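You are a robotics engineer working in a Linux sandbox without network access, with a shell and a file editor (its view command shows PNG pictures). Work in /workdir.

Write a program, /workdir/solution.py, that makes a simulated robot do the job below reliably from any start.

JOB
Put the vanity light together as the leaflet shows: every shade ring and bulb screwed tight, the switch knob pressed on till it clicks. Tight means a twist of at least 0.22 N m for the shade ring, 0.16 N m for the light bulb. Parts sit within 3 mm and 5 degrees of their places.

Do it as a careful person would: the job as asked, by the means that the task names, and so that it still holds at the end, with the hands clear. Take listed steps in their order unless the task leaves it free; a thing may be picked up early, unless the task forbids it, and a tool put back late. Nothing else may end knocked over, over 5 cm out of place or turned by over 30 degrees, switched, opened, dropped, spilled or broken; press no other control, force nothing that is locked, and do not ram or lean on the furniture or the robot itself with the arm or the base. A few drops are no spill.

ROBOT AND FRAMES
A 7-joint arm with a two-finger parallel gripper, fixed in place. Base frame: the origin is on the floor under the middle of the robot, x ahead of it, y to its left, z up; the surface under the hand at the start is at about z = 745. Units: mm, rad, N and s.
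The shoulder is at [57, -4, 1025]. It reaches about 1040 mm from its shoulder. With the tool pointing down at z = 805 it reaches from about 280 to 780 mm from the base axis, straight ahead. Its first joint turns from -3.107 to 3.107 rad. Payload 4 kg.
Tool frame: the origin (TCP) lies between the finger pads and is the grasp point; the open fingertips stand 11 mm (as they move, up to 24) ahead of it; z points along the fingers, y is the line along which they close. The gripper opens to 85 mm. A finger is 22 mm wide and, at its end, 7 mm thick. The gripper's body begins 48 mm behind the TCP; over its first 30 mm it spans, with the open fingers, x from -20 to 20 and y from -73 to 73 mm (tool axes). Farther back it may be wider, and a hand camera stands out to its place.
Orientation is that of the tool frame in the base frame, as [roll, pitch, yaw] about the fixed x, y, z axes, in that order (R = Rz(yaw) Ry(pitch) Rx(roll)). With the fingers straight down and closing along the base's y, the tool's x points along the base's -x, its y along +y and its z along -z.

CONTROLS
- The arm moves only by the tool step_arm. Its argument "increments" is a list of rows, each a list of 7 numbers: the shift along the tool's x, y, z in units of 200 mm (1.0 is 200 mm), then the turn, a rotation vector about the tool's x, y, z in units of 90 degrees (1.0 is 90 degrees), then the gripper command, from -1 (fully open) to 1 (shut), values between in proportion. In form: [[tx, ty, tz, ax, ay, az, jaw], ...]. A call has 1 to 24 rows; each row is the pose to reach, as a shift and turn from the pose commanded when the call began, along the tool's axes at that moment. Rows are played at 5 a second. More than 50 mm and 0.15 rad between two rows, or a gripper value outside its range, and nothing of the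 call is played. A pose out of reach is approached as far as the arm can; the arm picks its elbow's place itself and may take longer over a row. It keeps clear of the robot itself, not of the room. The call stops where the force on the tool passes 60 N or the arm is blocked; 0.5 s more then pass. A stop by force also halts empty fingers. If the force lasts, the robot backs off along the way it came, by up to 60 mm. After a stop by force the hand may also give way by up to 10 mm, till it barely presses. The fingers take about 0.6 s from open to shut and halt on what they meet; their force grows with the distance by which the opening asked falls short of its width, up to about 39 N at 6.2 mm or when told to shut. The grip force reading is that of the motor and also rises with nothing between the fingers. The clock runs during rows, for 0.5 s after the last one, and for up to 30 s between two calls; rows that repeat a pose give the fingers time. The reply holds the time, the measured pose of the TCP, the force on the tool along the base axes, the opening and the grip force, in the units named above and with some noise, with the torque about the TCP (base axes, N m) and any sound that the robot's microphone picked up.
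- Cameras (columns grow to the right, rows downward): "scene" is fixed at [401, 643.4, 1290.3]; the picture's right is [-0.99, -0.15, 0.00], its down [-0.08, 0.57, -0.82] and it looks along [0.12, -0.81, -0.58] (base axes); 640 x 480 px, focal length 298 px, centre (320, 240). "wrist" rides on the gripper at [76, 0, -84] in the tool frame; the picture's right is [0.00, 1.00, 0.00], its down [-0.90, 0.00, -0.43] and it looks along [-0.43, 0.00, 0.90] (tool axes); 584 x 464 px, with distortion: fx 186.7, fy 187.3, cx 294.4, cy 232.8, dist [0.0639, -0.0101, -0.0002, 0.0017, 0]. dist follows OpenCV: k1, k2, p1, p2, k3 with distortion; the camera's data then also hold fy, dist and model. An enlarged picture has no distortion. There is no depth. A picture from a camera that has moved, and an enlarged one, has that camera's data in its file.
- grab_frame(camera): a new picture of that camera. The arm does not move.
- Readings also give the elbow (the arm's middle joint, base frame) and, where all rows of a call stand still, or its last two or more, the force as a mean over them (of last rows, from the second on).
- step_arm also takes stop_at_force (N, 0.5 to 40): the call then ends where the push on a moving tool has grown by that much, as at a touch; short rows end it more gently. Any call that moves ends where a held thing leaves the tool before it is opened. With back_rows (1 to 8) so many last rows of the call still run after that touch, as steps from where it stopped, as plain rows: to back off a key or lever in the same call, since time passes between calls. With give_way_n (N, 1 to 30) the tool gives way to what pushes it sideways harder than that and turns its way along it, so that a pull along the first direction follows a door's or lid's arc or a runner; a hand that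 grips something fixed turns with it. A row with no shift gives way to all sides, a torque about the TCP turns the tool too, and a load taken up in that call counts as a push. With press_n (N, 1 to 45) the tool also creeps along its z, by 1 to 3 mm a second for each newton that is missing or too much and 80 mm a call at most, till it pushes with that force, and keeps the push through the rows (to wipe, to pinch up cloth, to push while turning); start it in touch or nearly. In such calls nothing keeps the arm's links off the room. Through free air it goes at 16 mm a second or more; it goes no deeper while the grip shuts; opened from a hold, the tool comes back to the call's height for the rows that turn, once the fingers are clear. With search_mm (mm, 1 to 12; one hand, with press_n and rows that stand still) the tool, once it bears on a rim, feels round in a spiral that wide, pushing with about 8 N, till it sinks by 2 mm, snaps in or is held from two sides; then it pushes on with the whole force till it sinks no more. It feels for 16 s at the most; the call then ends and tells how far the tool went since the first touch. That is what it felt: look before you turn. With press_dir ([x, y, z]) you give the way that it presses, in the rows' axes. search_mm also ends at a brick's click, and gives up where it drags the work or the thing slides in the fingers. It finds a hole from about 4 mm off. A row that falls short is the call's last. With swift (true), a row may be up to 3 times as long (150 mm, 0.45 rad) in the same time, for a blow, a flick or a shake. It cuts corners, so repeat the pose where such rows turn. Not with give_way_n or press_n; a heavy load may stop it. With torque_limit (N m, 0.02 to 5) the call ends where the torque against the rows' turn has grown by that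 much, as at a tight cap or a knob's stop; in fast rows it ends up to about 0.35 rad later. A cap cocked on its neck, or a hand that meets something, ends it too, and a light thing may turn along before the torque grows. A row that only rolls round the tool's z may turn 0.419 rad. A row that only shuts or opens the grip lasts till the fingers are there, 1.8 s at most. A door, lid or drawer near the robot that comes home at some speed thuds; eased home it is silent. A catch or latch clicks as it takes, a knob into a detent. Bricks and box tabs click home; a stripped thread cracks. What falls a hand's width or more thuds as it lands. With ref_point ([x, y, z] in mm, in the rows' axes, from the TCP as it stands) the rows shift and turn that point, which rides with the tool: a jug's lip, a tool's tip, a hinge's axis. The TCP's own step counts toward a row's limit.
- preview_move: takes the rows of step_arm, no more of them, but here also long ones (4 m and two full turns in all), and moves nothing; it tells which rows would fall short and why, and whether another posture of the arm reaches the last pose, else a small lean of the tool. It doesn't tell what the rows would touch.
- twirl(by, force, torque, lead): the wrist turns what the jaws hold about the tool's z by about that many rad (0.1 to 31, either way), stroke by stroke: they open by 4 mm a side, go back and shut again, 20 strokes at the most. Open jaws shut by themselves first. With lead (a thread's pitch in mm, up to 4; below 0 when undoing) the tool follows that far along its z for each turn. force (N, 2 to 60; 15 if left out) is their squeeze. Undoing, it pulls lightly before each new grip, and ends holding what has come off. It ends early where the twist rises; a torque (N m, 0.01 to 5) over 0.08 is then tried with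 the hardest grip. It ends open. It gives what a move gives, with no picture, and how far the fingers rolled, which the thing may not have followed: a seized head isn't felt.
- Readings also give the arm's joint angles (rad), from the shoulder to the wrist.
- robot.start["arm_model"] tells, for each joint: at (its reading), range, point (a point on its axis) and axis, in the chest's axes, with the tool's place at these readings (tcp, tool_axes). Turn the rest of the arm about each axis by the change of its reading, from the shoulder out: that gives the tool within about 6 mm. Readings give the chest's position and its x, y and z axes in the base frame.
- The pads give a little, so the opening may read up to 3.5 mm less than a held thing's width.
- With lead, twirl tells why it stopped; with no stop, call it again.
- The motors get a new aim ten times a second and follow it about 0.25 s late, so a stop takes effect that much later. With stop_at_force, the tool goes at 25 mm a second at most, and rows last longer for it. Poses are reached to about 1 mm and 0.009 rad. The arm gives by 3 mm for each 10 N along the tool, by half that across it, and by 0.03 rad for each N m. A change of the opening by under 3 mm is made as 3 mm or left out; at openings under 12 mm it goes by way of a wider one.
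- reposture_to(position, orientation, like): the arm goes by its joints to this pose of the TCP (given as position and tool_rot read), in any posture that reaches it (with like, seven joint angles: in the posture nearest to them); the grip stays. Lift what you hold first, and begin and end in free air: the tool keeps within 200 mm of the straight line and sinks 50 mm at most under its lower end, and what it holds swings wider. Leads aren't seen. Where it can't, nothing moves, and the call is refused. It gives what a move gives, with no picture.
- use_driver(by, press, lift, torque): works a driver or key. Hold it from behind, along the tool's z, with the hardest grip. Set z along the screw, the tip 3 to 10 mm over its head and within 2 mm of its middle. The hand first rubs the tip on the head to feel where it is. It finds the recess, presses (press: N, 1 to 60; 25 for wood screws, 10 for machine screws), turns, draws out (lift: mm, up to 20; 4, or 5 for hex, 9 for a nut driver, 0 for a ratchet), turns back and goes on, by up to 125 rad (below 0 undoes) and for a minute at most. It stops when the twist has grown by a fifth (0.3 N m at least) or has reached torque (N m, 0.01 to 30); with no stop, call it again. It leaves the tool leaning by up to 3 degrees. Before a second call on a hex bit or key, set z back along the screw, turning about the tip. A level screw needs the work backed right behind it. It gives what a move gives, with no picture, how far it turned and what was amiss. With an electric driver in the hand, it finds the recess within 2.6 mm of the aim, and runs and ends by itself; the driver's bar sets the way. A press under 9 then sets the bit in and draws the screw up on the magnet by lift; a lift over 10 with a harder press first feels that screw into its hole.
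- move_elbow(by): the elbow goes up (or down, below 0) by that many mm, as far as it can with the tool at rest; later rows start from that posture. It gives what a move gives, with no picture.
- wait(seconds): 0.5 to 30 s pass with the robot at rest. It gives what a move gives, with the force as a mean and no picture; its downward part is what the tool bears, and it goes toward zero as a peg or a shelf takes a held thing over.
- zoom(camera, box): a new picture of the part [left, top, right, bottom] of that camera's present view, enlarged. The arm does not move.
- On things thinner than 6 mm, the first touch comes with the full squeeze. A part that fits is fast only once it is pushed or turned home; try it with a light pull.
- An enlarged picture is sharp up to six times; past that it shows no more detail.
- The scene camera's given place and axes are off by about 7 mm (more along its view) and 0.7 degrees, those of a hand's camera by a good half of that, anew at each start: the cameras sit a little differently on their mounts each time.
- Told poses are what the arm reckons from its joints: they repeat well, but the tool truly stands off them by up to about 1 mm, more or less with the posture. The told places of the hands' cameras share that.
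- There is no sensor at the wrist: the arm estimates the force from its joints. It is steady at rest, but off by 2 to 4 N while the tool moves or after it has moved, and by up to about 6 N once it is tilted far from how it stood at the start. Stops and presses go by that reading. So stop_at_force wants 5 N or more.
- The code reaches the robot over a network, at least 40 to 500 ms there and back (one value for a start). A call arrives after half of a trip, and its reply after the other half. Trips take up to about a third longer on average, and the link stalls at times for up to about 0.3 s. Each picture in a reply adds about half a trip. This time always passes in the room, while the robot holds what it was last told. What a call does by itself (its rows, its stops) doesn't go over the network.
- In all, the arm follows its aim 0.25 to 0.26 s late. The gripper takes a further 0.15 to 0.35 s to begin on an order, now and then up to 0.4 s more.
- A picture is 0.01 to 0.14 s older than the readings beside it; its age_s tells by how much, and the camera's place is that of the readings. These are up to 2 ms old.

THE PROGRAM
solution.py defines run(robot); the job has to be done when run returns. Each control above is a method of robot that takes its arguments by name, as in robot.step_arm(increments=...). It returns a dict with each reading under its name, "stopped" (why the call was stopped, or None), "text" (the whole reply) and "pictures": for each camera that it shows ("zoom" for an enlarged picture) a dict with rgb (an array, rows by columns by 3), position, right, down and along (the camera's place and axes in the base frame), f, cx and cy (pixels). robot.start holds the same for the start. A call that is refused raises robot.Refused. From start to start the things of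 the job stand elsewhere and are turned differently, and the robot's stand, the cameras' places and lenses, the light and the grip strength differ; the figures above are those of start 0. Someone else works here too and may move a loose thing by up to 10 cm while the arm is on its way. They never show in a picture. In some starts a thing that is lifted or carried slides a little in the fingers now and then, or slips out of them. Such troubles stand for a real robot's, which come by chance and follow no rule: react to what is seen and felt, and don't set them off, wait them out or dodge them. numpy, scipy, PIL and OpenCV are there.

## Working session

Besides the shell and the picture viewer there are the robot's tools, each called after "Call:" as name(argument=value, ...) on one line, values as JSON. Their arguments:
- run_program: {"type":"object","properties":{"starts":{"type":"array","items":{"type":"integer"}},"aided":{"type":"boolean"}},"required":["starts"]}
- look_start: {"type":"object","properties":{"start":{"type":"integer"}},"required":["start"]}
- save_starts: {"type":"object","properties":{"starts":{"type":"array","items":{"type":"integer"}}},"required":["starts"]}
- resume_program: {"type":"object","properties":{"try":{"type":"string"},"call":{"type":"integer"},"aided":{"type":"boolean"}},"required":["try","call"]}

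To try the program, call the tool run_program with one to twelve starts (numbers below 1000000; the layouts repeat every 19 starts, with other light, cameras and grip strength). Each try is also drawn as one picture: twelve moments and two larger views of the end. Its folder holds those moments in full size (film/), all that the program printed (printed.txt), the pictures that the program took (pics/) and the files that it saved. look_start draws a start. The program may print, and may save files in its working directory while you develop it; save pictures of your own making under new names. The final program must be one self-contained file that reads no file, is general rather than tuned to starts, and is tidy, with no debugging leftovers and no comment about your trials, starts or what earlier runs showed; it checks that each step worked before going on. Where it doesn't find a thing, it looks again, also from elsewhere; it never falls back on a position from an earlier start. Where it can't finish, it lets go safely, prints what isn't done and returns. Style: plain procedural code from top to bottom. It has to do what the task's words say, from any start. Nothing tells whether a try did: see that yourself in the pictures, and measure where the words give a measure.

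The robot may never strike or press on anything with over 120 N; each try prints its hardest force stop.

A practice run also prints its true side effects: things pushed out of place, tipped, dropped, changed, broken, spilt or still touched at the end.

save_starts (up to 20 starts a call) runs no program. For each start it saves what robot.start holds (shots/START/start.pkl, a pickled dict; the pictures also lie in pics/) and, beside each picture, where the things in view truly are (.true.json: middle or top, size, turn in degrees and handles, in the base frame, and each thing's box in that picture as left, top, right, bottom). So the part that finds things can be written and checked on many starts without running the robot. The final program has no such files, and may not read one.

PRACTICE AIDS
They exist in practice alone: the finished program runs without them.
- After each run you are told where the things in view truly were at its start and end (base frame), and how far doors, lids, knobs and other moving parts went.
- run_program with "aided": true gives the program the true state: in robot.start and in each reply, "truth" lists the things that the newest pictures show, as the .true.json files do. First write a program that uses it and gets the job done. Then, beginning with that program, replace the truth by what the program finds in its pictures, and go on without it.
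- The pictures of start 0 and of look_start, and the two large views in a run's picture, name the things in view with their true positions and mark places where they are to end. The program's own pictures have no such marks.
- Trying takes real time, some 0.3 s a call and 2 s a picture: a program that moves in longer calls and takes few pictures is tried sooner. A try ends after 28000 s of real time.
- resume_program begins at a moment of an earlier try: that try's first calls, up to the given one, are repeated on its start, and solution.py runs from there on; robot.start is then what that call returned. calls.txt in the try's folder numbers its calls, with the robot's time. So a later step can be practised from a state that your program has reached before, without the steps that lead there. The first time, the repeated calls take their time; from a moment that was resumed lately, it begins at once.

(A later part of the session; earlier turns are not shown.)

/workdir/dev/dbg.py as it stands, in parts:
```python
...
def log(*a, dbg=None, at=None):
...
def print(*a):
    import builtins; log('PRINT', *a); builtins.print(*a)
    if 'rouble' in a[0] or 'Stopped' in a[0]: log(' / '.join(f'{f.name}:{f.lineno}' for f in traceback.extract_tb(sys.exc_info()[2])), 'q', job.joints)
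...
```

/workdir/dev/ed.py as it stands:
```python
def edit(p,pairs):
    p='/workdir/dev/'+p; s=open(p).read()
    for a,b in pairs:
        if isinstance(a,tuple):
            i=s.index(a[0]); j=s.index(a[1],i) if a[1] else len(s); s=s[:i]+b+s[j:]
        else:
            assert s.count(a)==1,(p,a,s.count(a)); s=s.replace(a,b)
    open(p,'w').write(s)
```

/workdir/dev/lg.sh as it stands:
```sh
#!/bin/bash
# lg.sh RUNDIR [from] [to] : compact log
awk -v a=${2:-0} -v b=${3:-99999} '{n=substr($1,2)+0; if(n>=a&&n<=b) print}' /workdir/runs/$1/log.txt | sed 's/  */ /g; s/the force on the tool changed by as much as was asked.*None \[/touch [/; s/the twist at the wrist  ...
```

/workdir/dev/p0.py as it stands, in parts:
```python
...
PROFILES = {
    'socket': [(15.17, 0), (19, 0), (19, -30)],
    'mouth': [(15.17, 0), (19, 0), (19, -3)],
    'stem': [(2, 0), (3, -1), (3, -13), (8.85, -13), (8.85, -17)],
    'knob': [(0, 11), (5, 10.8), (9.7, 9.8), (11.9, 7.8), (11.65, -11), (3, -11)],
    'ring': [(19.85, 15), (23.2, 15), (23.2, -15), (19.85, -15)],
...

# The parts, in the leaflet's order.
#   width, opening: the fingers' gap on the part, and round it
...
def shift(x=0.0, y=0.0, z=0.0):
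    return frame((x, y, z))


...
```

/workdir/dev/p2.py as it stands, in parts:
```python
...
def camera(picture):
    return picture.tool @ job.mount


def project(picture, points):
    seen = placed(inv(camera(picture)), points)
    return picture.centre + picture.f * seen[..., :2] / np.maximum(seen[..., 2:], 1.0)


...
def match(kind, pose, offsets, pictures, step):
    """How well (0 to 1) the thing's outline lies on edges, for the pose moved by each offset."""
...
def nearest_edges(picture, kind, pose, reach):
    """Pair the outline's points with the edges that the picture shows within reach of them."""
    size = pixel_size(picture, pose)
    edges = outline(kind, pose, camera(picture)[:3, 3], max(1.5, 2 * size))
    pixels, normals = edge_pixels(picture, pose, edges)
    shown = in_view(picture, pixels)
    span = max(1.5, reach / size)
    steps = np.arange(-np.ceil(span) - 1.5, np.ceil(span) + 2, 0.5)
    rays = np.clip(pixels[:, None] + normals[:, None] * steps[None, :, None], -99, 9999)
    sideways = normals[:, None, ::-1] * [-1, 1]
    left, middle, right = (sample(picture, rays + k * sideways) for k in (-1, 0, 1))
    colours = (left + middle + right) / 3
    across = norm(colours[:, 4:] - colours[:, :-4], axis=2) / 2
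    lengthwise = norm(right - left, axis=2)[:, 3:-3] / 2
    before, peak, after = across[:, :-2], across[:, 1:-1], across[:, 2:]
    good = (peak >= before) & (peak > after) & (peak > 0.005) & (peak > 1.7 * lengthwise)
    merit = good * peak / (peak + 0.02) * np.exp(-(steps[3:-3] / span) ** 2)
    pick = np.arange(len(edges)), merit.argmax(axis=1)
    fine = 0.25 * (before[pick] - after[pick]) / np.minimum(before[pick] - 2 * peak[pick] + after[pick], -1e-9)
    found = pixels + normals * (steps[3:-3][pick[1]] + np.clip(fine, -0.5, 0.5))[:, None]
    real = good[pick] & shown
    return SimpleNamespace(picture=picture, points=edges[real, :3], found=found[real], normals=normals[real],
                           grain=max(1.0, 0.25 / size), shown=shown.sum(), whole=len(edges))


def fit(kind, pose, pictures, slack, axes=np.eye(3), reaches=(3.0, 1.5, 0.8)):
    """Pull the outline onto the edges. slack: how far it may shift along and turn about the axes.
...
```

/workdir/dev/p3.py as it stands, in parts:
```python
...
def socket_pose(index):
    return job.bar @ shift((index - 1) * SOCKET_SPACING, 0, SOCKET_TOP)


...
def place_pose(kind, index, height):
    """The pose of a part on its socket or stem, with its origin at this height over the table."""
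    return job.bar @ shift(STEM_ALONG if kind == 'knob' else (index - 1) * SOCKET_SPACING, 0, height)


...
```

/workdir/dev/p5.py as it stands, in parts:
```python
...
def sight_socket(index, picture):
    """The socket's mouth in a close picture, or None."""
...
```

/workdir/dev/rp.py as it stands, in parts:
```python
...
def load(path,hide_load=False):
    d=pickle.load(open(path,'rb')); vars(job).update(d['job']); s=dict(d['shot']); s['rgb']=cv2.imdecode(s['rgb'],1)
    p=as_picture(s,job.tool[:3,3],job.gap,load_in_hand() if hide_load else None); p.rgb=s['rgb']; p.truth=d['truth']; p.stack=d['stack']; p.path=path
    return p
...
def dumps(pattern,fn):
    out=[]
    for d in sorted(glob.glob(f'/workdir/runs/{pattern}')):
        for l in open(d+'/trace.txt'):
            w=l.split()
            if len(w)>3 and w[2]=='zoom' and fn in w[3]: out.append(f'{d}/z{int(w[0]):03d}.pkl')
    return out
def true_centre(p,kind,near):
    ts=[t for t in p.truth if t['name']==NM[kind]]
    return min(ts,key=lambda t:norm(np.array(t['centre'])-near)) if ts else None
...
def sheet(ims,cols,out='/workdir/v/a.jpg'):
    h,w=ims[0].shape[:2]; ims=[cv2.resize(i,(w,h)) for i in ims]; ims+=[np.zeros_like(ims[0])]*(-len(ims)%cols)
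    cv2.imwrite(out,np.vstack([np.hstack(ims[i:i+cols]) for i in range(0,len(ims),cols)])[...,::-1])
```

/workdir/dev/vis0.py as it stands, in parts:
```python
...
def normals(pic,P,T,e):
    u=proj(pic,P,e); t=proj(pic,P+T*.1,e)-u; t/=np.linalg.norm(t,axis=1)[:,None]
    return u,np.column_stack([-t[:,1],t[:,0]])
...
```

View /workdir/v/a.jpg

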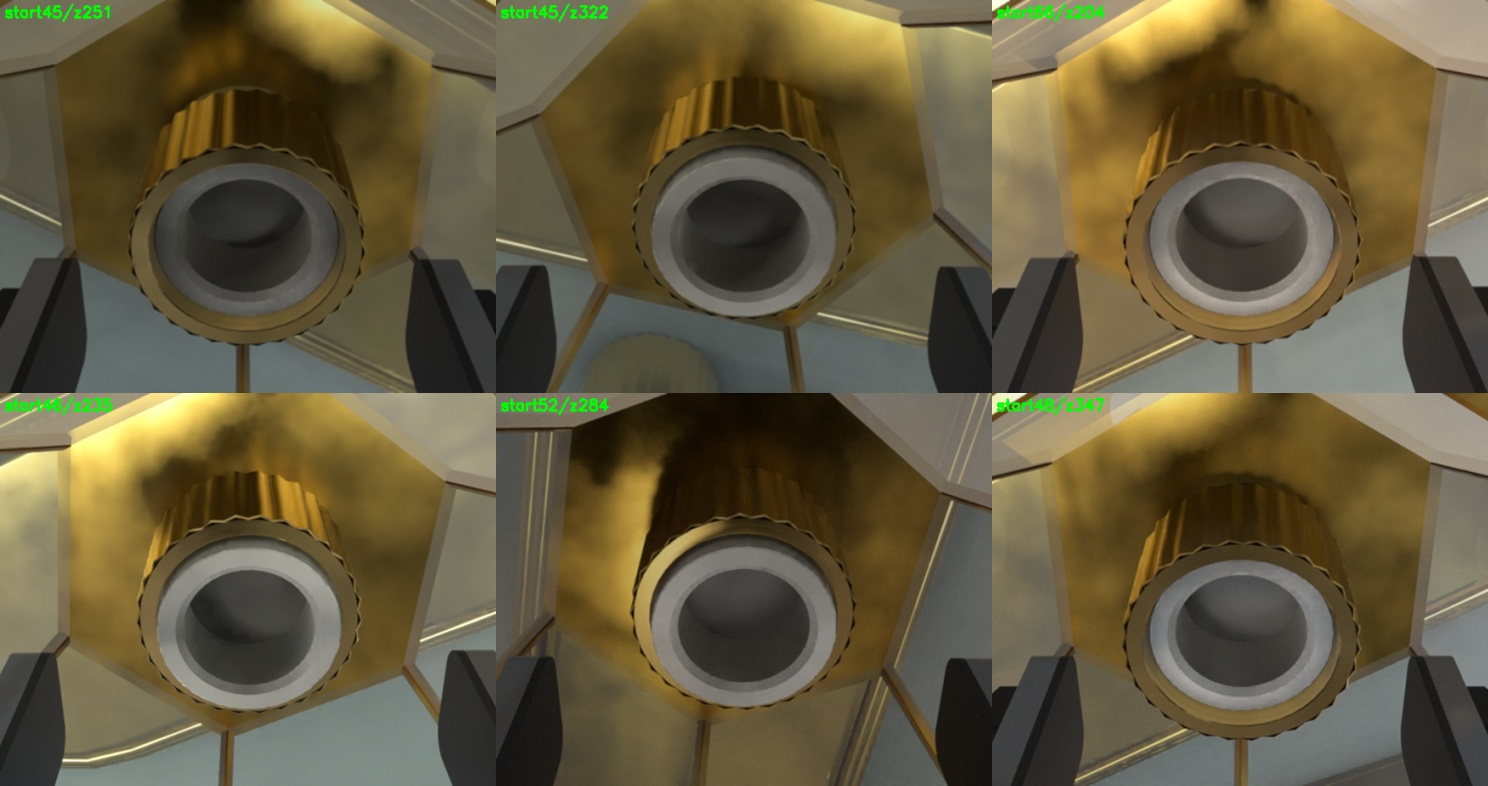

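```bash
cd /workdir/dev; cat > e_.py <<'EOF'
from ed import edit
edit('p2.py',[
('''    sideways = normals[:, None, ::-1] * [-1, 1]
''','''    stride = max(1.0, KNURL.get(kind, 0) / 3 / size)
    sideways = normals[:, None, ::-1] * [-stride, stride]
'''),
('[:, 3:-3] / 2\n','[:, 3:-3] / (2 * stride)\n'),
('grain=max(1.0, 0.25 / size)','grain=max(1.0, (0.4 if kind in KNURL else 0.25) / size)'),
])
edit('p0.py',[
("# The parts, in the leaflet's order.","PROFILES['mounted ring'] = PROFILES['ring']\nKNURL = {'ring': 4.0, 'mounted ring': 4.0}\n\n# The parts, in the leaflet's order."),
])
EOF
python3 e_.py; cat > y6.py <<'EOF'
exec(open('/workdir/dev/rp.py').read())
import random
rows=[]
fs=dumps('022*','inspect'); seen={}
for f in fs:
    p=load(f); c=camera(p)
    ax=c[:3,3]+c[:3,2]*100
    index=min(range(3),key=lambda i:norm(project(p,socket_pose(i)[:3,3])-[292,231]))
    if norm(project(p,socket_pose(index)[:3,3])-[292,231])>150: continue
    if any(t['name']=='light bulb' and norm(np.array(t['centre'])-socket_pose(index)[:3,3])<50 for t in p.truth): continue
    t=true_centre(p,'ring',socket_pose(index)[:3,3]); z=t['centre'][2] if t and norm(np.array(t['centre'])-socket_pose(index)[:3,3])<40 else 0
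    key=(f[-16:-9],index,z); seen[key]=seen.get(key,0)+1
    if seen[key]>2: continue
    s=sight_socket(index,p)
    if s is None: print(f,'no mouth'); continue
    eye=c[:3,3]; ray=s[:3,3]-eye; e=socket_pose(index); ch=eye+ray*(e[2,3]-eye[2])/ray[2]-e[:3,3]
    home=shift(*ch)@place_pose('ring',index,52)
    fits=[fit('mounted ring',shift(z=h)@home,[p],(.3,.3,2,.01,.01,.001),reaches=(1.5,.8)) for h in range(-2,22,2)]
    pose,sc=max(fits,key=lambda f:f[1])
    h=pose[2,3]-home[2,3]
    other=max([f[1] for f in fits if abs(f[0][2,3]-pose[2,3])>4],default=0)
    rows.append((z,round(sc,2),round(other,2),round(h,1),round(s[2,3]-e[2,3],1),ch[:2].round(1),f[-16:-4]))
rows.sort(key=lambda r:r[:2])
for z in sorted({r[0] for r in rows}):
    R=[r for r in rows if r[0]==z]; A=np.array([r[1:5] for r in R]); print(z,len(R),'score',np.percentile(A[:,0],[0,50,100]),'other',np.percentile(A[:,1],[0,50,100]),'h',np.percentile(A[:,2],[0,10,50,90,100]),'mouthz',np.percentile(A[:,3],[0,50,100]))
    for r in (R[-3:] if z==0 else R[:3]): print('    ',r)
EOF
time python3 y6.py
```

```text
/workdir/runs/022_start50/z238.pkl no mouth
/workdir/runs/022_start54/z225.pkl no mouth
0 36 score [0.23 0.33 0.47] other [0.21 0.3  0.43] h [-5.2  -4.05  2.2   3.15 18.3 ] mouthz [-0.6  0.   0.7]
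     (0, 0.42, 0.33, 3.3, 0.5, array([0.1, 0.2]), 'start52/z174')
     (0, 0.46, 0.43, 2.8, 0.0, array([0.1, 0. ]), 'start54/z162')
     (0, 0.47, 0.39, 2.6, -0.4, array([-0.1,  0.6]), 'start51/z182')
797.0 40 score [0.7  0.77 0.83] other [0.43 0.51 0.66] h [-1.   -0.7  -0.6  -0.49  0.9 ] mouthz [-0.3  0.2  0.7]
     (797.0, 0.7, 0.44, -0.5, 0.2, array([0.1, 0.3]), 'start66/z231')
     (797.0, 0.7, 0.45, -0.6, 0.0, array([0.2, 0.4]), 'start66/z236')
     (797.0, 0.71, 0.45, -0.5, 0.1, array([-0. ,  0.2]), 'start49/z218')
806.0 34 score [0.83 0.91 0.95] other [0.45 0.58 0.68] h [7.8  8.   8.1  8.37 8.9 ] mouthz [-3.2 -2.7 -1.9]
     (806.0, 0.83, 0.48, 8.4, -2.4, array([-0.7,  0.3]), 'start48/z347')
     (806.0, 0.85, 0.49, 8.1, -2.9, array([-0.6, -0.1]), 'start45/z309')
     (806.0, 0.86, 0.45, 8.1, -3.2, array([-0.3, -0. ]), 'start45/z251')
real	0m14.803s
user	0m14.187s
sys	0m0.586s
```

```bash
cd /workdir; for s in 44 49 52 51; do echo == $s; bash dev/lg.sh 022_start$s | grep -B7 -A3 "PRINT Trouble" | grep -v "ring 0\.[45]" | grep -v "^--" | cut -c1-190 | head -60; done
```

```text
== 44
[41 68s] PRINT Trouble: the sockets cannot be made out.
[41 68s] attempt:1561 / next_step:1546 / get_bearings:1171 / study_bar:1130 q [-0.209, 0.998, -0.831, 0.841, 0.67, 1.51, 1.815]
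[82 136s] stem {0: 0.8470588235294118, 2: 0.15294117647058825} 744.33 [ 79.9 4.74 -89.65]
[82 136s] candidate holder 1.0 [510. 41. 745.] 0.0
== 49
[397 1217s] bring bulb [(3.5, ([344., 204.]), 0)]
[400 1221s] confirm bulb 0.87 [-0.1 0.03 -0.02] | true-est [-0.1 0.1 0.7] tilt 79 est 78
[400 1221s] confirm bulb 0.87 [0. 0. 0.] | true-est [-0.1 0.1 0.7] tilt 79 est 78
[403 1223s] plan bulb pick [ 0.62 349.55 774.1 -0.13 -0.07 -1.09] place [ 1.01 585.17 865.9 -1.2 -0.05 1.61] hold [ 0. 69. 0.] 6.0
[405 1228s] confirm bulb 0.79 [ 0.04 -0.2 0.12] | true-est [-0.2 0.2 0.5] tilt 79 est 78
[414 1249s] hold bulb [0.54, 0.37, 0.24, 0.52, 0.55, 0.4] [0.44 0.14 0.23] [ 0.06 -0.08 -0.15] | true-est [-0.3 0.4 0.2] tilt 1 est 0
[415 1249s] place
[415 1249s] PRINT Trouble: the place for the bulb cannot be made out.
[415 1249s] attempt:1561 / next_step:1555 / bring:1411 / put_on:1313 / measure_place:1276 q [1.395, 1.166, -0.18, 1.03, 1.155, 1.752, 0.798]
[419 1262s] >> step_arm stopped in row 15: the force on the tool changed by as much as was ask None [344.0, 204.3, 774.5] [1.3, 0.6, 2.1] 46.2
[424 1271s] track [0, 1, 2]
== 52
[252 653s] twirl 14.0 None [-0.16 -0.67 -5.2 ] 71.2
[253 685s] twirl 5.1 TIGHT [-0.46 -0.77 -6.7 ] 71.6
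[254 732s] twirl 4.21 TIGHT [-0.86 -0.47 -6.8 ] 70.9
[255 770s] twirl 3.35 TIGHT [-0.66 -0.27 -6.3 ] 70.9
[256 782s] twirl 0.02 TIGHT [-0.76 -0.07 -6.2 ] 70.9
[261 788s] PRINT Trouble: the ring is not home.
[261 788s] attempt:1561 / next_step:1548 / finish:1514 q [0.201, 0.763, 0.173, 1.361, -0.141, 1.03, -0.679]
[269 798s] track [0, 1, 2]
[269 798s] bar [-0.37 0.15] -0.01 100.31
[278 831s] twirl 1.31 TIGHT [ 0.55 -2.54 0.73] 70.5
[279 843s] twirl 0.02 TIGHT [ 0.35 -2.64 1.03] 70.5
[284 848s] PRINT Trouble: the ring is not home.
[284 848s] attempt:1561 / next_step:1548 / finish:1514 q [0.323, 0.778, 0.396, 1.375, -0.318, 1.052, -1.264]
[292 860s] track [0, 1, 2]
[292 860s] bar [ 0.19 -0.04] -0.01 100.31
[301 892s] twirl 1.41 TIGHT [-0.1 1.48 -0.31] 70.9
[302 906s] twirl 0.3 TIGHT [ 0.4 1.28 -0.21] 70.5
[307 912s] PRINT Trouble: the ring is not home.
[307 912s] attempt:1561 / next_step:1548 / finish:1514 q [0.344, 0.787, 0.438, 1.37, -0.351, 1.065, -1.244]
[315 924s] track [0, 1, 2]
[422 1316s] bring bulb [(4.1, ([722., 183.]), 2), (4.3, ([702., -99.]), 2)]
[425 1320s] confirm bulb 0.8 [0.16 0.21 0.09] | true-est [ 0. -0.3 0.6] tilt 79 est 79
[425 1320s] confirm bulb 0.82 [-0.01 0.01 -0. ] | true-est [ 0. -0.3 0.6] tilt 79 est 79
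[428 1322s] plan bulb pick [ 0.27 686.44 773.78 -0.06 -0.15 -0.26] place [ 0.1 555.52 865.41 1.16 -0.39 -2. ] hold [-14. 69. 10.] 6.0
[430 1326s] confirm bulb 0.82 [-0.34 0.29 0.18] | true-est [ 0.4 -0.4 0.5] tilt 79 est 79
[439 1348s] hold bulb [0.65, 0.4, 0.18, 0.49, 0.38, 0.26] [ 0.69 -0.48 -2.58] [ 0.49 -0.09 -1.33] | true-est [-0.2 0.6 -0.1] tilt 2 est 2
[440 1348s] place
[440 1348s] PRINT Trouble: the place for the bulb cannot be made out.
[440 1348s] attempt:1561 / next_step:1555 / bring:1411 / put_on:1313 / measure_place:1276 q [-0.553, 1.004, -0.197, 1.51, -1.073, 1.295, -0.789]
[449 1369s] track [1, 2]
[449 1369s] bar [0.52 0.11] -0.08 100.34
== 51
[574 1510s] put on bulb [-1.37 -2.37 11.09]
[577 1515s] >> step_arm stopped in row 7: the force on the tool changed by as much as was aske None [654.8, 277.1, 881.5] [-0.2, -1.1, 3.1] 45.9
[577 1515s] put on bulb [ 0.23 -2.57 11.69]
[580 1520s] >> step_arm stopped in row 7: the force on the tool changed by as much as was aske None [655.7, 278.0, 881.6] [0.7, -2.5, 2.6] 45.9
[580 1520s] put on bulb [ 1.13 -1.67 11.79]
[583 1525s] >> step_arm stopped in row 7: the force on the tool changed by as much as was aske None [657.5, 278.4, 881.6] [-2.3, -1.3, 1.4] 45.9
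[583 1525s] put on bulb [ 2.93 -1.27 11.79]
[585 1528s] PRINT Trouble: the bulb does not go on.
[585 1528s] attempt:1561 / next_step:1555 / bring:1411 / put_on:1329 q [0.639, 0.649, 0.204, 1.716, 0.169, 0.164, -0.407]
[589 1538s] >> step_arm stopped in row 15: the force on the tool changed by as much as was ask None [419.2, -102.4, 771.3] [-1.5, 0.0, 0.7] 45.9
[594 1547s] track [0, 1, 2]
[594 1547s] bring bulb [(5.0, ([414., -99.]), 0)]
[597 1552s] confirm bulb 0.87 [0.92 0.09 0.46] | true-est [-0.3 -0.3 -1.2] tilt 73 est 75
[597 1552s] confirm bulb 0.87 [-0. -0. -0.01] | true-est [-0.4 -0.4 -1.1] tilt 73 est 75
[600 1555s] plan bulb pick [ -0.27 375.47 780.51 -0.05 0.5 2.7 ] place [ 0.45 657.14 872.98 -0.81 -0.28 1.9 ] hold [ 0. 49. 0.] 14.5
[603 1563s] confirm bulb 0.8 [-0.43 0. -0.23] | true-est [-0.1 -0.5 -0.6] tilt 73 est 74
[608 1577s] >> step_arm stopped in row 6: the held thing left the tool; the commanded pose is None [420.9, -100.5, 805.9] [-1.4, 1.3, 0.3] 20.5
[609 1579s] >> wait None thud [420.9, -100.4, 805.8] [-1.4, 1.3, 0.3] 0.0
[609 1579s] PRINT Trouble: the bulb slipped out of the fingers.
[609 1579s] attempt:1561 / next_step:1555 / bring:1407 / pick_up:1245 / follow:328 / play:319 q [-0.485, 0.873, -0.408, 1.569, 0.305, 1.271, 2.384]
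[615 1591s] candidate bulb 0.44 [ 327. -134. 768.] 1.4
[639 1624s] track [0, 1, 2]
[843 1965s] stock [('knob', ([ 660., -131.])), ('shade', ([659., -39.])), ('shade', ([659., 282.])), ('shade', ([660., 121.])), ('ring', ([658., 121.])), ('ring', ([658., 281.])), ('ring', (
[849 1982s] candidate bulb 0.46 [ 328. -133. 768.] 1.4
[849 1982s] relocate bulb [-85.93 -33.82 -24.92] | true-est [346.4 86.6 70.6] tilt 0 est 79
[854 1990s] track [0, 1, 2]
[854 1990s] bar [-0.21 0.38] -0.02 100.12
[854 1990s] bring bulb [(4.8, ([ 328., -133.]), 0)]
[857 1996s] confirm bulb 0.0 [0.14 0.91 0.01] | true-est [346.3 85.9 70.8] tilt 0 est 78
[857 1996s] PRINT Trouble: a bulb is not where it was.
[857 1996s] attempt:1561 / next_step:1555 / bring:1404 / check_part:1210 q [-0.45, 0.206, 0.023, 1.731, -0.007, 1.204, 0.01]
[859 1999s] PRINT Not done: bulb.
[859 1999s] end; real 1989 cpu 104
```

```bash
cd /workdir; bash dev/lg.sh 022_start51 470 560 | cut -c1-200 | grep -v ">> step_arm stopped in row" | head -40; ls runs/022_start51/d4[89]* runs/022_start51/d5*; cd dev; cat > y5.py <<'EOF'
exec(open('/workdir/dev/rp.py').read())
fs=['/workdir/runs/022_start49/d415_place_mouth.jpg','/workdir/runs/022_start52/d440_place_mouth.jpg']+sorted(glob.glob('/workdir/runs/022_start51/d[45]*_hold_bulb.jpg'))[-2:]+sorted(glob.glob('/workdir/runs/022_start51/d[45]*_place*.jpg'))[-2:]
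ims=[cv2.imread(f)[...,::-1] for f in fs]
sheet(ims,3)
EOF
python3 y5.py
```

```text
[473 1352s] inspect bulb 0.97 [ 0.16 -0.24 0.26] [-0.11 0.06 -0. ] | true-est [-0.2 -1. 0.3] tilt 0 est 0
[476 1355s] track [0, 1, 2]
[476 1355s] bar [-0.5 -0.1] -0.03 100.26
[476 1355s] bring bulb [(4.1, ([415., -99.]), 0)]
[479 1360s] confirm bulb 0.86 [ 0.21 -0.15 -0.03] | true-est [ 0. -0.5 -1.1] tilt 73 est 75
[479 1360s] confirm bulb 0.86 [ 0. 0. -0.] | true-est [ 0. -0.5 -1.1] tilt 73 est 75
[482 1362s] plan bulb pick [ -0.28 372.73 772.01 0.21 0.77 -0.26] place [ 0.44 658.04 868.72 -0.09 -0.5 -0.18] hold [ 0. -29. 0.] 6.0
[484 1368s] confirm bulb 1.0 [ 0.46 -0.08 -0.34] | true-est [-0.2 -0.4 -1.8] tilt 73 est 78
[493 1388s] hold bulb [0.74, 0.76, 0.76, 0.78, 0.87, 0.79] [-1.01 0.08 1.73] [-0.01 -8.21 -0.01] | true-est [4. 0.5 1.2] tilt 6 est 8
[494 1388s] place bulb [-0.03 -0.37 0. ] -0.27
[498 1394s] put on bulb [ 0.07 -0.08 10.96]
[501 1399s] put on bulb [ 1.77 0.22 11.16]
[504 1404s] put on bulb [ 1.27 1.02 10.86]
[507 1409s] put on bulb [ 0.37 1.42 10.66]
[510 1414s] put on bulb [-0.73 0.92 10.76]
[515 1418s] hold bulb [0.93, 0.83, 0.83, 0.83, 0.77, 0.8] [ 0.29 0.02 -0.57] [0. 0.09 0. ] | true-est [4.3 0.5 0.8] tilt 13 est 0
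[516 1418s] place bulb [-0.17 -0.06 0. ] -0.14
[520 1424s] put on bulb [ 0.03 0.23 11.09]
[523 1429s] put on bulb [ 1.83 0.03 11.79]
[526 1434s] put on bulb [ 1.23 1.63 11.69]
[529 1438s] put on bulb [ 0.53 1.23 11.49]
[532 1443s] put on bulb [-0.47 1.23 11.69]
[535 1448s] put on bulb [-1.37 0.63 11.09]
[538 1453s] put on bulb [-1.77 -0.27 10.79]
[541 1457s] put on bulb [-0.27 -0.87 11.19]
[544 1462s] put on bulb [ 0.53 -1.67 11.59]
[547 1467s] put on bulb [ 1.73 -0.47 11.89]
[550 1472s] put on bulb [ 2.93 -0.07 11.89]
[553 1477s] put on bulb [ 2.83 1.83 11.99]
[556 1481s] put on bulb [ 1.13 2.33 11.79]
[559 1486s] put on bulb [ 0.93 2.33 11.69]
runs/022_start51/d493_hold_bulb.jpg
runs/022_start51/d494_place_mouth.jpg
runs/022_start51/d515_hold_bulb.jpg
runs/022_start51/d516_place_mouth.jpg
```

View /workdir/v/a.jpg

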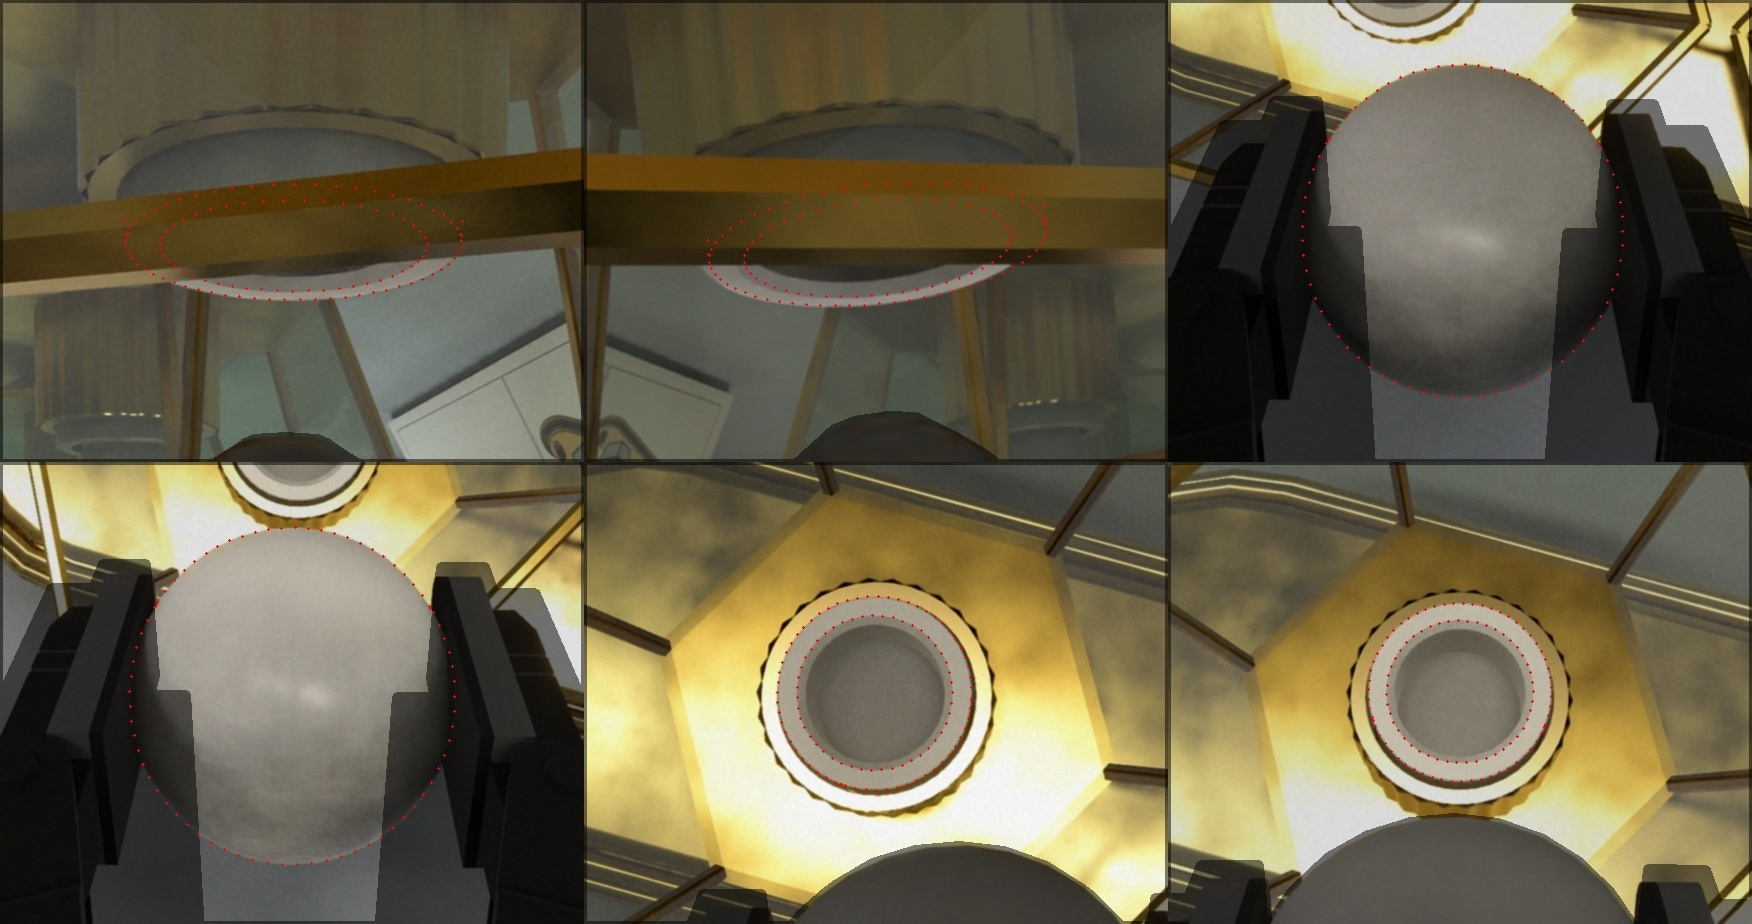

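```bash
cd /workdir; cat > dev/st.py <<'EOF'
import re,glob,sys,numpy as np,collections
np.set_printoptions(precision=1,suppress=True,linewidth=190,legacy='1.25')
pat=sys.argv[1]; D=collections.defaultdict(list)
def nums(s): return [float(x) for x in re.findall(r'-?\d+\.?\d*(?:e-?\d+)?',s)]
for d in sorted(glob.glob(f'/workdir/runs/{pat}')):
    tag=d.split('start')[1]; prev=None
    for l in open(d+'/log.txt'):
        m=re.match(r'\[(\d+) \d+s\] (hold|place|inspect|confirm|put on|relocate) (\w+) (.*)',l)
        if not m: continue
        c,what,kind,rest=m.groups(); a,_,b=rest.partition('|'); n=nums(a); t=nums(b)[:3] if b else [0,0,0]
        if what=='hold': n=[max(n[:-6])]+n[-6:]
        if what=='confirm' and n[0]<.35: what='confirm-'
        D[what,kind].append((f'{tag}/{c}',n+(t if what not in('put on','place') else [])))
for k in sorted(D):
    if len(sys.argv)>2 and k[0] not in sys.argv[2:]: continue
    A=np.array([v for _,v in D[k]]); print(k,len(A))
    if k[0] in('confirm-','relocate'): print('    ',[(t,v[0]) for t,v in D[k]][:14]); continue
    f=lambda r:' '.join(f'{x:6.2f}' for x in r)
    for name,r in (('min',A.min(0)),('med',np.median(A,0)),('max',A.max(0))): print('  ',name,f(r))
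    if k[0]=='hold':
        for t,v in D[k]:
            if np.abs(v[1:4]).max()>1.6 or np.abs(v[4:7]).max()>2.5 or np.abs(v[7:]).max()>1.9: print('      ',t,f(v))
EOF
python3 dev/st.py "022*"
```

```text
('confirm', 'bulb') 240
   min   0.76  -3.82  -4.01  -1.83  -1.00  -1.90  -1.90
   med   0.88   0.00   0.00   0.00   0.30  -0.30   0.65
   max   1.00   2.36   3.59   0.76   1.50   1.70   1.90
('confirm', 'holder') 66
   min   0.82  -0.81  -0.63  -0.68   0.00   0.00   0.00
   med   0.99   0.00   0.01   0.03   0.00   0.00   0.00
   max   1.00   0.48   0.51   0.53   0.00   0.00   0.00
('confirm', 'knob') 36
   min   0.69  -0.45  -0.60  -0.29  -0.80  -1.10  -0.50
   med   0.94   0.00   0.00  -0.01   0.10   0.00   0.65
   max   1.00   0.52   0.75   0.07   0.70   0.60   1.30
('confirm', 'ring') 172
   min   0.37  -1.19  -1.90 -46.76  -1.00 -85.50  -0.60
   med   0.79   0.00   0.00   0.00   0.30  -0.20   0.70
   max   0.91   4.17   0.75   0.59 380.20   1.20  29.60
('confirm', 'shade') 96
   min   0.70  -1.71  -0.55  -0.85  -1.70  -1.70  -0.80
   med   0.88   0.00   0.01   0.00   0.20  -0.10   0.60
   max   0.98   0.94   1.25   1.06   1.70   1.50   1.70
('confirm-', 'bulb') 2
     [('51/857', 0.0), ('51/857', 0.0)]
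('confirm-', 'ring') 18
     [('45/530', 0.13), ('45/583', 0.12), ('45/607', 0.31), ('46/527', 0.31), ('46/619', 0.3), ('46/711', 0.31), ('46/754', 0.08), ('46/762', 0.12), ('46/772', 0.08), ('46/780', 0.05), ('46/794', 0.09), ('46/802', 0.11), ('46/810', 0.07), ('46/818', 0.08)]
('hold', 'bulb') 28
   min   0.52  -1.25  -1.03  -2.58  -2.41  -9.26  -2.44  -1.10  -2.30  -0.50
   med   0.71   0.28   0.06   0.17  -0.03  -0.08   0.00   0.50  -0.15   0.20
   max   0.93   1.81   0.75   1.73   3.14   7.68   1.64   4.30   0.90   1.20
       49/440   0.71  -0.42  -0.48   0.13   0.07   3.18  -0.09   0.50  -0.20  -0.40
       50/397   0.71   0.21   0.38   0.95  -0.44   3.50   0.53  -0.10   0.90  -0.10
       51/428   0.62   0.93   0.27  -2.34  -2.41  -9.26   1.64   0.50  -2.30   0.20
       51/450   0.75  -1.25  -0.20   0.92  -1.16   7.68   0.93   0.00  -1.30   0.00
       51/493   0.87  -1.01   0.08   1.73  -0.01  -8.21  -0.01   4.00   0.50   1.20
       51/515   0.93   0.29   0.02  -0.57   0.00   0.09   0.00   4.30   0.50   0.80
       52/439   0.65   0.69  -0.48  -2.58   0.49  -0.09  -1.33  -0.20   0.60  -0.10
       52/510   0.52   0.56  -0.10  -0.66  -0.11  -2.55   0.51   0.80   0.10   0.80
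       53/388   0.72  -0.15   0.05  -0.42   3.14  -2.63  -2.44   0.60  -0.80  -0.20
       53/431   0.72   1.81   0.06   1.24  -0.29   1.32   0.30  -1.10  -0.40  -0.10
('hold', 'knob') 16
   min   0.59  -3.31  -0.63  -4.03  -0.02 -12.07   0.00  -0.50  -0.90  -3.50
   med   0.64  -0.11  -0.11   0.01   0.00  -0.01   0.00   0.15  -0.25   0.30
   max   0.82   0.50   0.21   5.62   0.03   4.01   0.00   2.20   0.40   3.20
       50/83   0.76  -1.38  -0.09   1.22  -0.01   4.01   0.00   2.20  -0.30   1.70
       51/62   0.82   0.50  -0.23  -4.03   0.01 -12.07   0.00   0.40  -0.90  -3.50
       51/84   0.81  -3.31  -0.04   5.62  -0.00  -0.09   0.00   1.50   0.20   3.20
('hold', 'ring') 34
   min   0.56  -0.80  -0.50  -1.21  -0.70  -1.66  -0.01  -1.20  -1.40  -1.50
   med   0.63   0.28  -0.06  -0.32  -0.01  -0.08   0.00  -0.20  -0.40   0.10
   max   0.68   1.01   0.39   1.58   0.43   1.07   0.00   1.40   0.40   1.60
('hold', 'shade') 36
   min   0.57  -1.75  -1.47  -0.77  -0.54  -0.81  -0.35  -1.10  -1.10  -0.50
   med   0.74  -0.20   0.07   0.47  -0.12  -0.41   0.01  -0.15  -0.30   0.45
   max   0.82   1.18   1.74   7.19   0.60   1.26   0.41   1.70   0.50   1.90
       45/152   0.57  -1.75   0.21   0.00  -0.15  -0.60  -0.35  -0.60  -0.70   0.30
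       48/202   0.82  -0.85  -0.54   2.77  -0.31  -0.40   0.41  -0.10  -0.00   0.70
       50/199   0.70  -0.02   1.74   1.92  -0.14  -0.13   0.00   1.70  -0.30   0.50
       51/201   0.78  -1.05   1.70  -0.32  -0.52  -0.25   0.09  -0.10  -0.70   0.90
       52/134   0.73  -0.17  -0.95   7.19   0.43  -0.12   0.16  -0.10  -0.20  -0.20
       53/122   0.74   1.18  -1.47   2.02   0.60   1.26   0.09  -0.50  -1.10  -0.20
       66/163   0.79   0.41  -0.42   3.42  -0.27  -0.38  -0.01   0.10  -0.90   1.70
('inspect', 'bulb') 49
   min   0.87  -1.27  -0.97   0.05  -0.11  -0.09  -6.15  -1.50  -2.50  -2.80
   med   0.97   0.03   0.17  10.89  -0.03   0.02  -0.01  -0.10  -0.40   0.10
   max   1.00   2.22   1.10  14.02   0.07   0.13   9.71   1.50   1.20   0.90
('inspect', 'knob') 24
   min   0.66  -0.63  -1.45  -2.28  -0.57  -0.63  -0.05  -1.80  -1.70  -2.10
   med   0.81   0.01  -0.25   0.53  -0.18  -0.01   0.00   0.45  -0.20   0.65
   max   0.89   0.61   1.43   2.84   0.31   0.44   0.22   1.90   0.40   3.20
('inspect', 'ring') 122
   min   0.41  -2.20  -3.88  -1.93  -0.55  -1.76  -1.59  -1.50  -2.60  -2.20
   med   0.51   0.04   0.21   0.40   0.79  -0.24  -0.02   0.00  -0.10   0.50
   max   0.69   1.45   1.38   9.79   1.27   1.34   5.89   4.00   1.40  11.10
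('inspect', 'shade') 36
   min   0.64  -1.47  -0.85  -0.19  -0.43  -0.48  -0.43  -1.60  -1.40  -0.60
   med   0.70   0.10   0.08   0.20  -0.14  -0.01   0.06   0.00  -0.40   0.40
   max   0.80   0.93   1.79   0.50   0.17   0.30   0.44   1.10   1.10   1.30
('place', 'bulb') 26
   min  -1.46  -0.98   0.00  -0.54
   med  -0.24  -0.12   0.00  -0.09
   max   1.22   0.86   0.00   0.56
('place', 'knob') 16
   min  -0.81  -0.42   0.00  -0.04
   med   0.01   0.04   0.00  -0.01
   max   0.36   0.35   0.00   0.04
('place', 'ring') 34
   min  -0.47  -0.50   0.00  -0.46
   med  -0.08  -0.14   0.00  -0.01
   max   0.58   1.07   0.00   0.52
('place', 'shade') 36
   min  -0.53  -0.68   0.00  -0.89
   med  -0.02  -0.06   0.00  -0.21
   max   0.97   0.55   0.00   0.56
('put on', 'bulb') 55
   min  -3.27  -2.57  -0.26
   med   0.07   0.06  10.79
   max   2.93   2.83  11.99
('put on', 'knob') 65
   min  -2.47  -2.02  -0.94
   med   0.17   0.27   8.61
   max   3.53   3.28  15.94
('put on', 'ring') 59
   min  -1.63  -2.56  -0.95
   med   0.10   0.17   1.43
   max   2.67   1.94  25.85
('put on', 'shade') 36
   min  -0.66  -0.60  -0.64
   med   0.56   0.35  -0.06
   max   1.16   1.18   3.09
('relocate', 'bulb') 1
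     [('51/849', -85.93)]
```

```bash
cd /workdir; for d in runs/022*; do s=${d##*start}; echo "== $s $(grep 'plan knob' $d/log.txt | sed 's/.*place//; s/  */ /g')"; grep -E "hold knob|place knob|put on knob|press |inspect knob" $d/log.txt | sed 's/  */ /g; s/\[[0-9]* [0-9]*s\] //; s/put on knob//' | awk '{ if ($0 ~ /^ \[/) printf "%s", $0; else printf "\n   %s", $0 } END {print ""}' | grep -v "^$" | cut -c1-230; done 2>&1 | head -90
```

```text
== 44  [ -0.1 627.14 801.73 -0. 0. 0.11] hold [0. 0. 0.] 18.0
   hold knob [0.58, 0.6, 0.35, 0.53, 0.24, 0.33] [-0.14 -0.18 -0.39] [ 0.01 -0.02 0. ] | true-est [ 0.2 -0.1 0.3] tilt 0 est 0
   place knob [0.36 0.26 0. ] 0.0 [ 0.57 -0.24 0.53]
   inspect knob 0.77 [0.37 1.19 2.77] [-0.2 -0.08 -0.02] | true-est [-1.3 -0.7 -1.1] tilt 0 est 0
   press 20 [ 0.7 -0.46 -0.91] True
   inspect knob 0.85 [ 0.19 -1.13 -1.75] [ 0.31 -0.23 -0.04] | true-est [ 1. -0.9 2.4] tilt 0 est 0
== 45  [ -0.2 665.98 801.19 -0.01 -0.21 -0.06] hold [ 0. -12. 0.] 17.91
   hold knob [0.56, 0.69, 0.49, 0.44, 0.51, 0.65] [-0.7 -0.26 1.02] [-0. -0.01 -0. ] | true-est [ 0.4 -0.8 1.5] tilt 0 est 0
   place knob [-0.29 0.35 0. ] -0.04 [ 0.22 -0.03 7.06] [ 1.42 -0.03 8.56] [1.02 0.97 8.76] [0.32 0.27 7.76] [-0.48 0.27 -0.94]
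   inspect knob 0.76 [-0.55 -1.45 -0.63] [-0.08 -0.63 -0.01] | true-est [ 1.6 -1.7 2.6] tilt 0 est 1
   press 20 [ 0.84 -0.03 0.18] False
   press 32 [ 0.64 -0.13 -0.92] True
   inspect knob 0.76 [-0.16 -1.31 -2.28] [ 0.03 -0.63 -0.01] | true-est [ 1.4 -1.3 3.2] tilt 0 est 1
== 46  [ -0.35 592.24 801.59 -0.02 -0.09 -0.18] hold [ 0. -5. 0.] 17.98
   hold knob [0.56, 0.59, 0.43, 0.56, 0.25, 0.59] [-0.44 -0.04 0.36] [ 0. -0.04 0. ] | true-est [0. 0.4 0.1] tilt 0 est 0
   place knob [-0.22 0.26 0. ] -0.02 [ 0.51 -0.33 0.47]
   inspect knob 0.85 [ 0.15 -0.39 0.52] [-0.06 0.16 0.02] | true-est [ 1.2 -0.6 1.2] tilt 0 est 0
   press 20 [ 1.12 -0.11 -0.92] True
   inspect knob 0.82 [ 0.02 -0.06 -0.04] [-0.25 0.23 0. ] | true-est [0.9 0.3 0.8] tilt 0 est 0
== 48  [ -0.06 555.99 801.99 -0. 0. 0.32] hold [0. 0. 0.] 18.0
   hold knob [0.63, 0.63, 0.15, 0.53, 0.55, 0.31] [-0.06 -0.24 -0.14] [ 0.01 -0.01 0. ] | true-est [0.2 0.4 0.8] tilt 1 est 0
   place knob [0.12 0.01 0. ] -0.03 [-0.02 -0.08 8.17] [ 1.98 0.42 10.37] [0.78 1.12 9.47] [0.38 1.02 9.27] [-0.92 0.42 7.67]
   hold knob [0.59, 0.64, 0.31, 0.52, 0.33, 0.42] [-0.09 -0.1 -0.02] [ 0.01 -0.01 -0. ] | true-est [ 0.6 -0.2 0.8] tilt 2 est 0
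   place knob [-0.81 0.21 0. ] -0.03 [ 0.18 -0.41 8.39] [ 1.48 0.19 10.19] [0.88 0.49 9.09] [-0.12 0.99 8.99] [-0.42 0.39 8.19] [-1.12 0.19 -0.11]
   inspect knob 0.88 [-0.18 -0.56 1.65] [-0.34 -0.01 0.01] | true-est [ 0.2 -0.6 -0.2] tilt 0 est 0
   press 20 [ 0.81 -0.38 -0.17] False
   press 32 [ 0.51 -0.08 -1.17] True
   inspect knob 0.82 [ 0.17 -1.41 -1.25] [ 0.07 0. -0.03] | true-est [ 1. -0.2 1.7] tilt 0 est 0
== 49  [ 0.32 640.78 802.11 -0. -0.09 -0.06] hold [ 0. -5. 0.] 17.98
   hold knob [0.56, 0.62, 0.33, 0.53, 0.11, 0.53] [-0.34 -0.11 0.58] [ 0. -0.01 0. ] | true-est [-0.1 0.4 0.3] tilt 0 est 0
   place knob [ 0.28 -0.03 0. ] 0.04 [-0.13 0.05 -0.25]
   inspect knob 0.68 [-0.01 -0.03 0.53] [0. 0.15 0. ] | true-est [0.2 0. 0.7] tilt 0 est 0
   press 20 [0.14 0.13 0.06] False
   press 32 [ 0.24 0.23 -1.14] True
   inspect knob 0.7 [0.61 1.03 2.07] [-0.57 0.17 0.22] | true-est [-1. -0.3 -1.8] tilt 0 est 1
== 50  [ 0.04 504.78 801.61 -0. 0. -0.03] hold [0. 0. 0.] 18.0
   hold knob [0.68, 0.68, 0.36, 0.53, 0.38, 0.33] [-0.08 -0.08 -0.44] [-0. -0.01 0. ] | true-est [1. 0.3 0.8] tilt 0 est 0
   place knob [-0.17 0.28 0. ] -0.04 [-0.17 -0.32 8.49] [ 1.63 -0.52 10.09] [0.63 1.18 9.79] [-0.17 0.48 8.89] [-0.37 0.38 8.09]
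   hold knob [0.65, 0.68, 0.43, 0.76, 0.56, 0.56] [-1.38 -0.09 1.22] [-0.01 4.01 0. ] | true-est [ 2.2 -0.3 1.7] tilt 0 est 4
   place knob [-0.07 0.05 0. ] 0.02 [0.1 0.31 8.11] [ 1.9 -0.29 9.41] [0.9 0.21 8.81] [0.1 1.21 8.61] [-0.9 0.61 8.11] [-1.5 -0.19 -0.59]
   inspect knob 0.82 [ 0.27 -0.52 1.29] [-0.32 -0.42 0.02] | true-est [1.1 0.1 0.5] tilt 0 est 1
   press 20 [ 0.87 0.15 -0.79] True
   inspect knob 0.8 [-0.02 -1.34 -1.24] [ 0.19 -0.39 -0.02] | true-est [ 1.9 -0.2 2. ] tilt 0 est 0
== 51  [ -0.22 608.84 801.2 0.07 -0.34 0.22] hold [ 0. -20. 0.] 17.74
   hold knob [0.6, 0.58, 0.47, 0.82, 0.77, 0.68] [ 0.5 -0.23 -4.03] [ 0.01 -12.07 0. ] | true-est [ 0.4 -0.9 -3.5] tilt 0 est 12
   place knob [-0.06 -0.13 0. ] -0.02 [-0.7 -0.07 15.44] [ 1.2 0.13 15.74] [ 1. 1.33 15.94] [ 0. 1.93 15.74] [-1. 0.73 15.24]
   hold knob [0.79, 0.72, 0.81, 0.43, 0.54, 0.41] [-3.31 -0.04 5.62] [-0. -0.09 0. ] | true-est [1.5 0.2 3.2] tilt 11 est 0
   place knob [ 0.07 -0.03 0. ] 0.02 [ 0.03 -0.52 9.12] [0.63 1.08 9.12] [1.03 0.88 9.22] [0.03 0.98 8.82] [-0.37 2.08 8.82] [-1.27 0.78 8.22] [-2.47 -0.82 6.12] [-1.67 -0.62 7.32] [-0.07 -2.02 8.52] [ 1.03 -0.92 8.62] [ 3.53 -0.3
   inspect knob 0.81 [-0.02 -0.07 0.69] [-0.22 0.34 0.01] | true-est [ 0.7 -0.2 0.8] tilt 0 est 0
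   press 20 [ 0.58 -0.04 0.05] False
   press 32 [ 0.78 0.06 -0.95] True
   inspect knob 0.77 [-0.63 1.43 1.95] [-0.27 0.04 0.02] | true-est [-1.8 -0.8 -1.4] tilt 0 est 0
== 52  [ -0.06 555.87 801.75 -0. 0. 0.06] hold [0. 0. 0.] 18.0
   hold knob [0.69, 0.69, 0.3, 0.41, 0.3, 0.53] [-0.08 -0.05 -0.02] [-0.01 -0.01 -0. ] | true-est [ 0.1 -0.3 0.3] tilt 0 est 0
   place knob [0.04 0.04 0. ] -0.02 [ 0.02 -0.57 -0.04]
   inspect knob 0.79 [ 0.3 -1.13 -0.77] [ 0.14 0.44 -0.02] | true-est [ 1.1 -0.2 2.4] tilt 0 est 0
   press 20 [ 0.48 0.16 -0.83] True
   inspect knob 0.84 [0.16 0.02 0.03] [-0.15 -0.13 -0.03] | true-est [-0. -0.4 0.6] tilt 0 est 0
== 53  [ -0.15 561.53 802.23 -0. 0. 0.15] hold [0. 0. 0.] 18.0
   hold knob [0.62, 0.6, 0.2, 0.56, 0.45, 0.29] [-0.07 0.21 0.02] [-0.02 -0.01 0. ] | true-est [-0.5 -0.7 -0.3] tilt 1 est 1
   place knob [ 0.26 -0.31 0. ] 0.03 [0.15 0.01 0.32]
   inspect knob 0.76 [ 0.07 -0.21 0.7 ] [-0.17 0.09 0. ] | true-est [-0.4 -0.3 0.5] tilt 0 est 0
   press 20 [ 1.24 -0.11 -0.32] False
   press 32 [ 1.24 -0.01 -1.52] True
   inspect knob 0.66 [-0.04 -0.17 -0.21] [-0.3 -0.07 0. ] | true-est [-0.5 -0.5 0.4] tilt 0 est 0
== 54  [ -0.16 512.13 802.61 -0. 0. -0.1 ] hold [0. 0. 0.] 18.0
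   hold knob [0.61, 0.63, 0.35, 0.53, 0.65, 0.47] [-0.11 -0.11 0. ] [-0.01 -0.01 -0. ] | true-est [-0.4 -0. 0.2] tilt 0 est 0
   place knob [-0.01 -0.42 0. ] 0.0 [ 0.04 -0.14 -0.13]
   inspect knob 0.75 [0.25 1.17 2.84] [-0.08 0.09 -0. ] | true-est [-1.7 0.3 -2.1] tilt 0 est 0
   press 20 [ 0.8 -0.29 0.11] False
   press 32 [ 1. -0.29 -1.09] True
   inspect knob 0.77 [0.36 1.01 1.74] [-0.46 0.14 -0.05] | true-est [-1.5 0.4 -2. ] tilt 0 est 0
== 55  [ -0.19 631.8 802.96 -0. 0. 0.02] hold [0. 0. 0.] 18.0
   hold knob [0.56, 0.61, 0.23, 0.59, 0.41, 0.41] [-0.09 -0.63 0.11] [ 0.03 -0.01 -0. ] | true-est [-0.5 -0.3 -0.5] tilt 0 est 0
   place knob [0.08 0.14 0. ] 0.01 [0.77 0.35 8.62] [ 1.17 -0.25 9.32] [0.67 0.65 9.02] [0.47 0.55 8.32] [-0.53 0.15 7.92]
   hold knob [0.62, 0.62, 0.24, 0.56, 0.62, 0.59] [-0.11 -0.12 0.02] [ 0. -0.02 0. ] | true-est [ 0.1 -0.5 -0.5] tilt 1 est 0
   place knob [-0.02 0.01 0. ] -0.02 [ 0.6 -0.22 8.69] [ 1.6 -0.12 9.59] [0.6 0.68 8.59] [0.3 0.58 8.39] [-0.7 0.38 -0.31]
   inspect knob 0.86 [-0.32 -0.54 0.9 ] [-0.3 -0.07 0.03] | true-est [-0.3 -0.2 -0.5] tilt 0 est 0
   press 20 [ 1.47 -0.15 -0.64] False
   press 32 [ 1.37 -0.15 -1.74] True
   inspect knob 0.89 [-0.12 -0.34 -0.34] [-0.29 -0.12 0. ] | true-est [-0.5 -0. -0.2] tilt 0 est 0
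== 66  [ -0.07 648.65 801.21 -0. 0. -0.14] hold [0. 0. 0.] 18.0
   hold knob [0.59, 0.59, 0.2, 0.61, 0.33, 0.43] [-0.12 0.17 -0.24] [-0.01 -0.02 0. ] | true-est [ 0. -0.5 1.6] tilt 0 est 1
   place knob [0.29 0.27 0. ] 0.04 [ 0.17 -0.17 0.04]
   inspect knob 0.81 [-0.05 -0.29 0.54] [-0.09 0.07 0.02] | true-est [0.8 0.2 1.7] tilt 0 est 0
   press 20 [ 0.08 0.02 -0.89] True
   inspect knob 0.85 [-0.17 -0.19 0.06] [-0.43 -0.1 -0.02] | true-est [0.7 0.1 1.1] tilt 0 est 0
```

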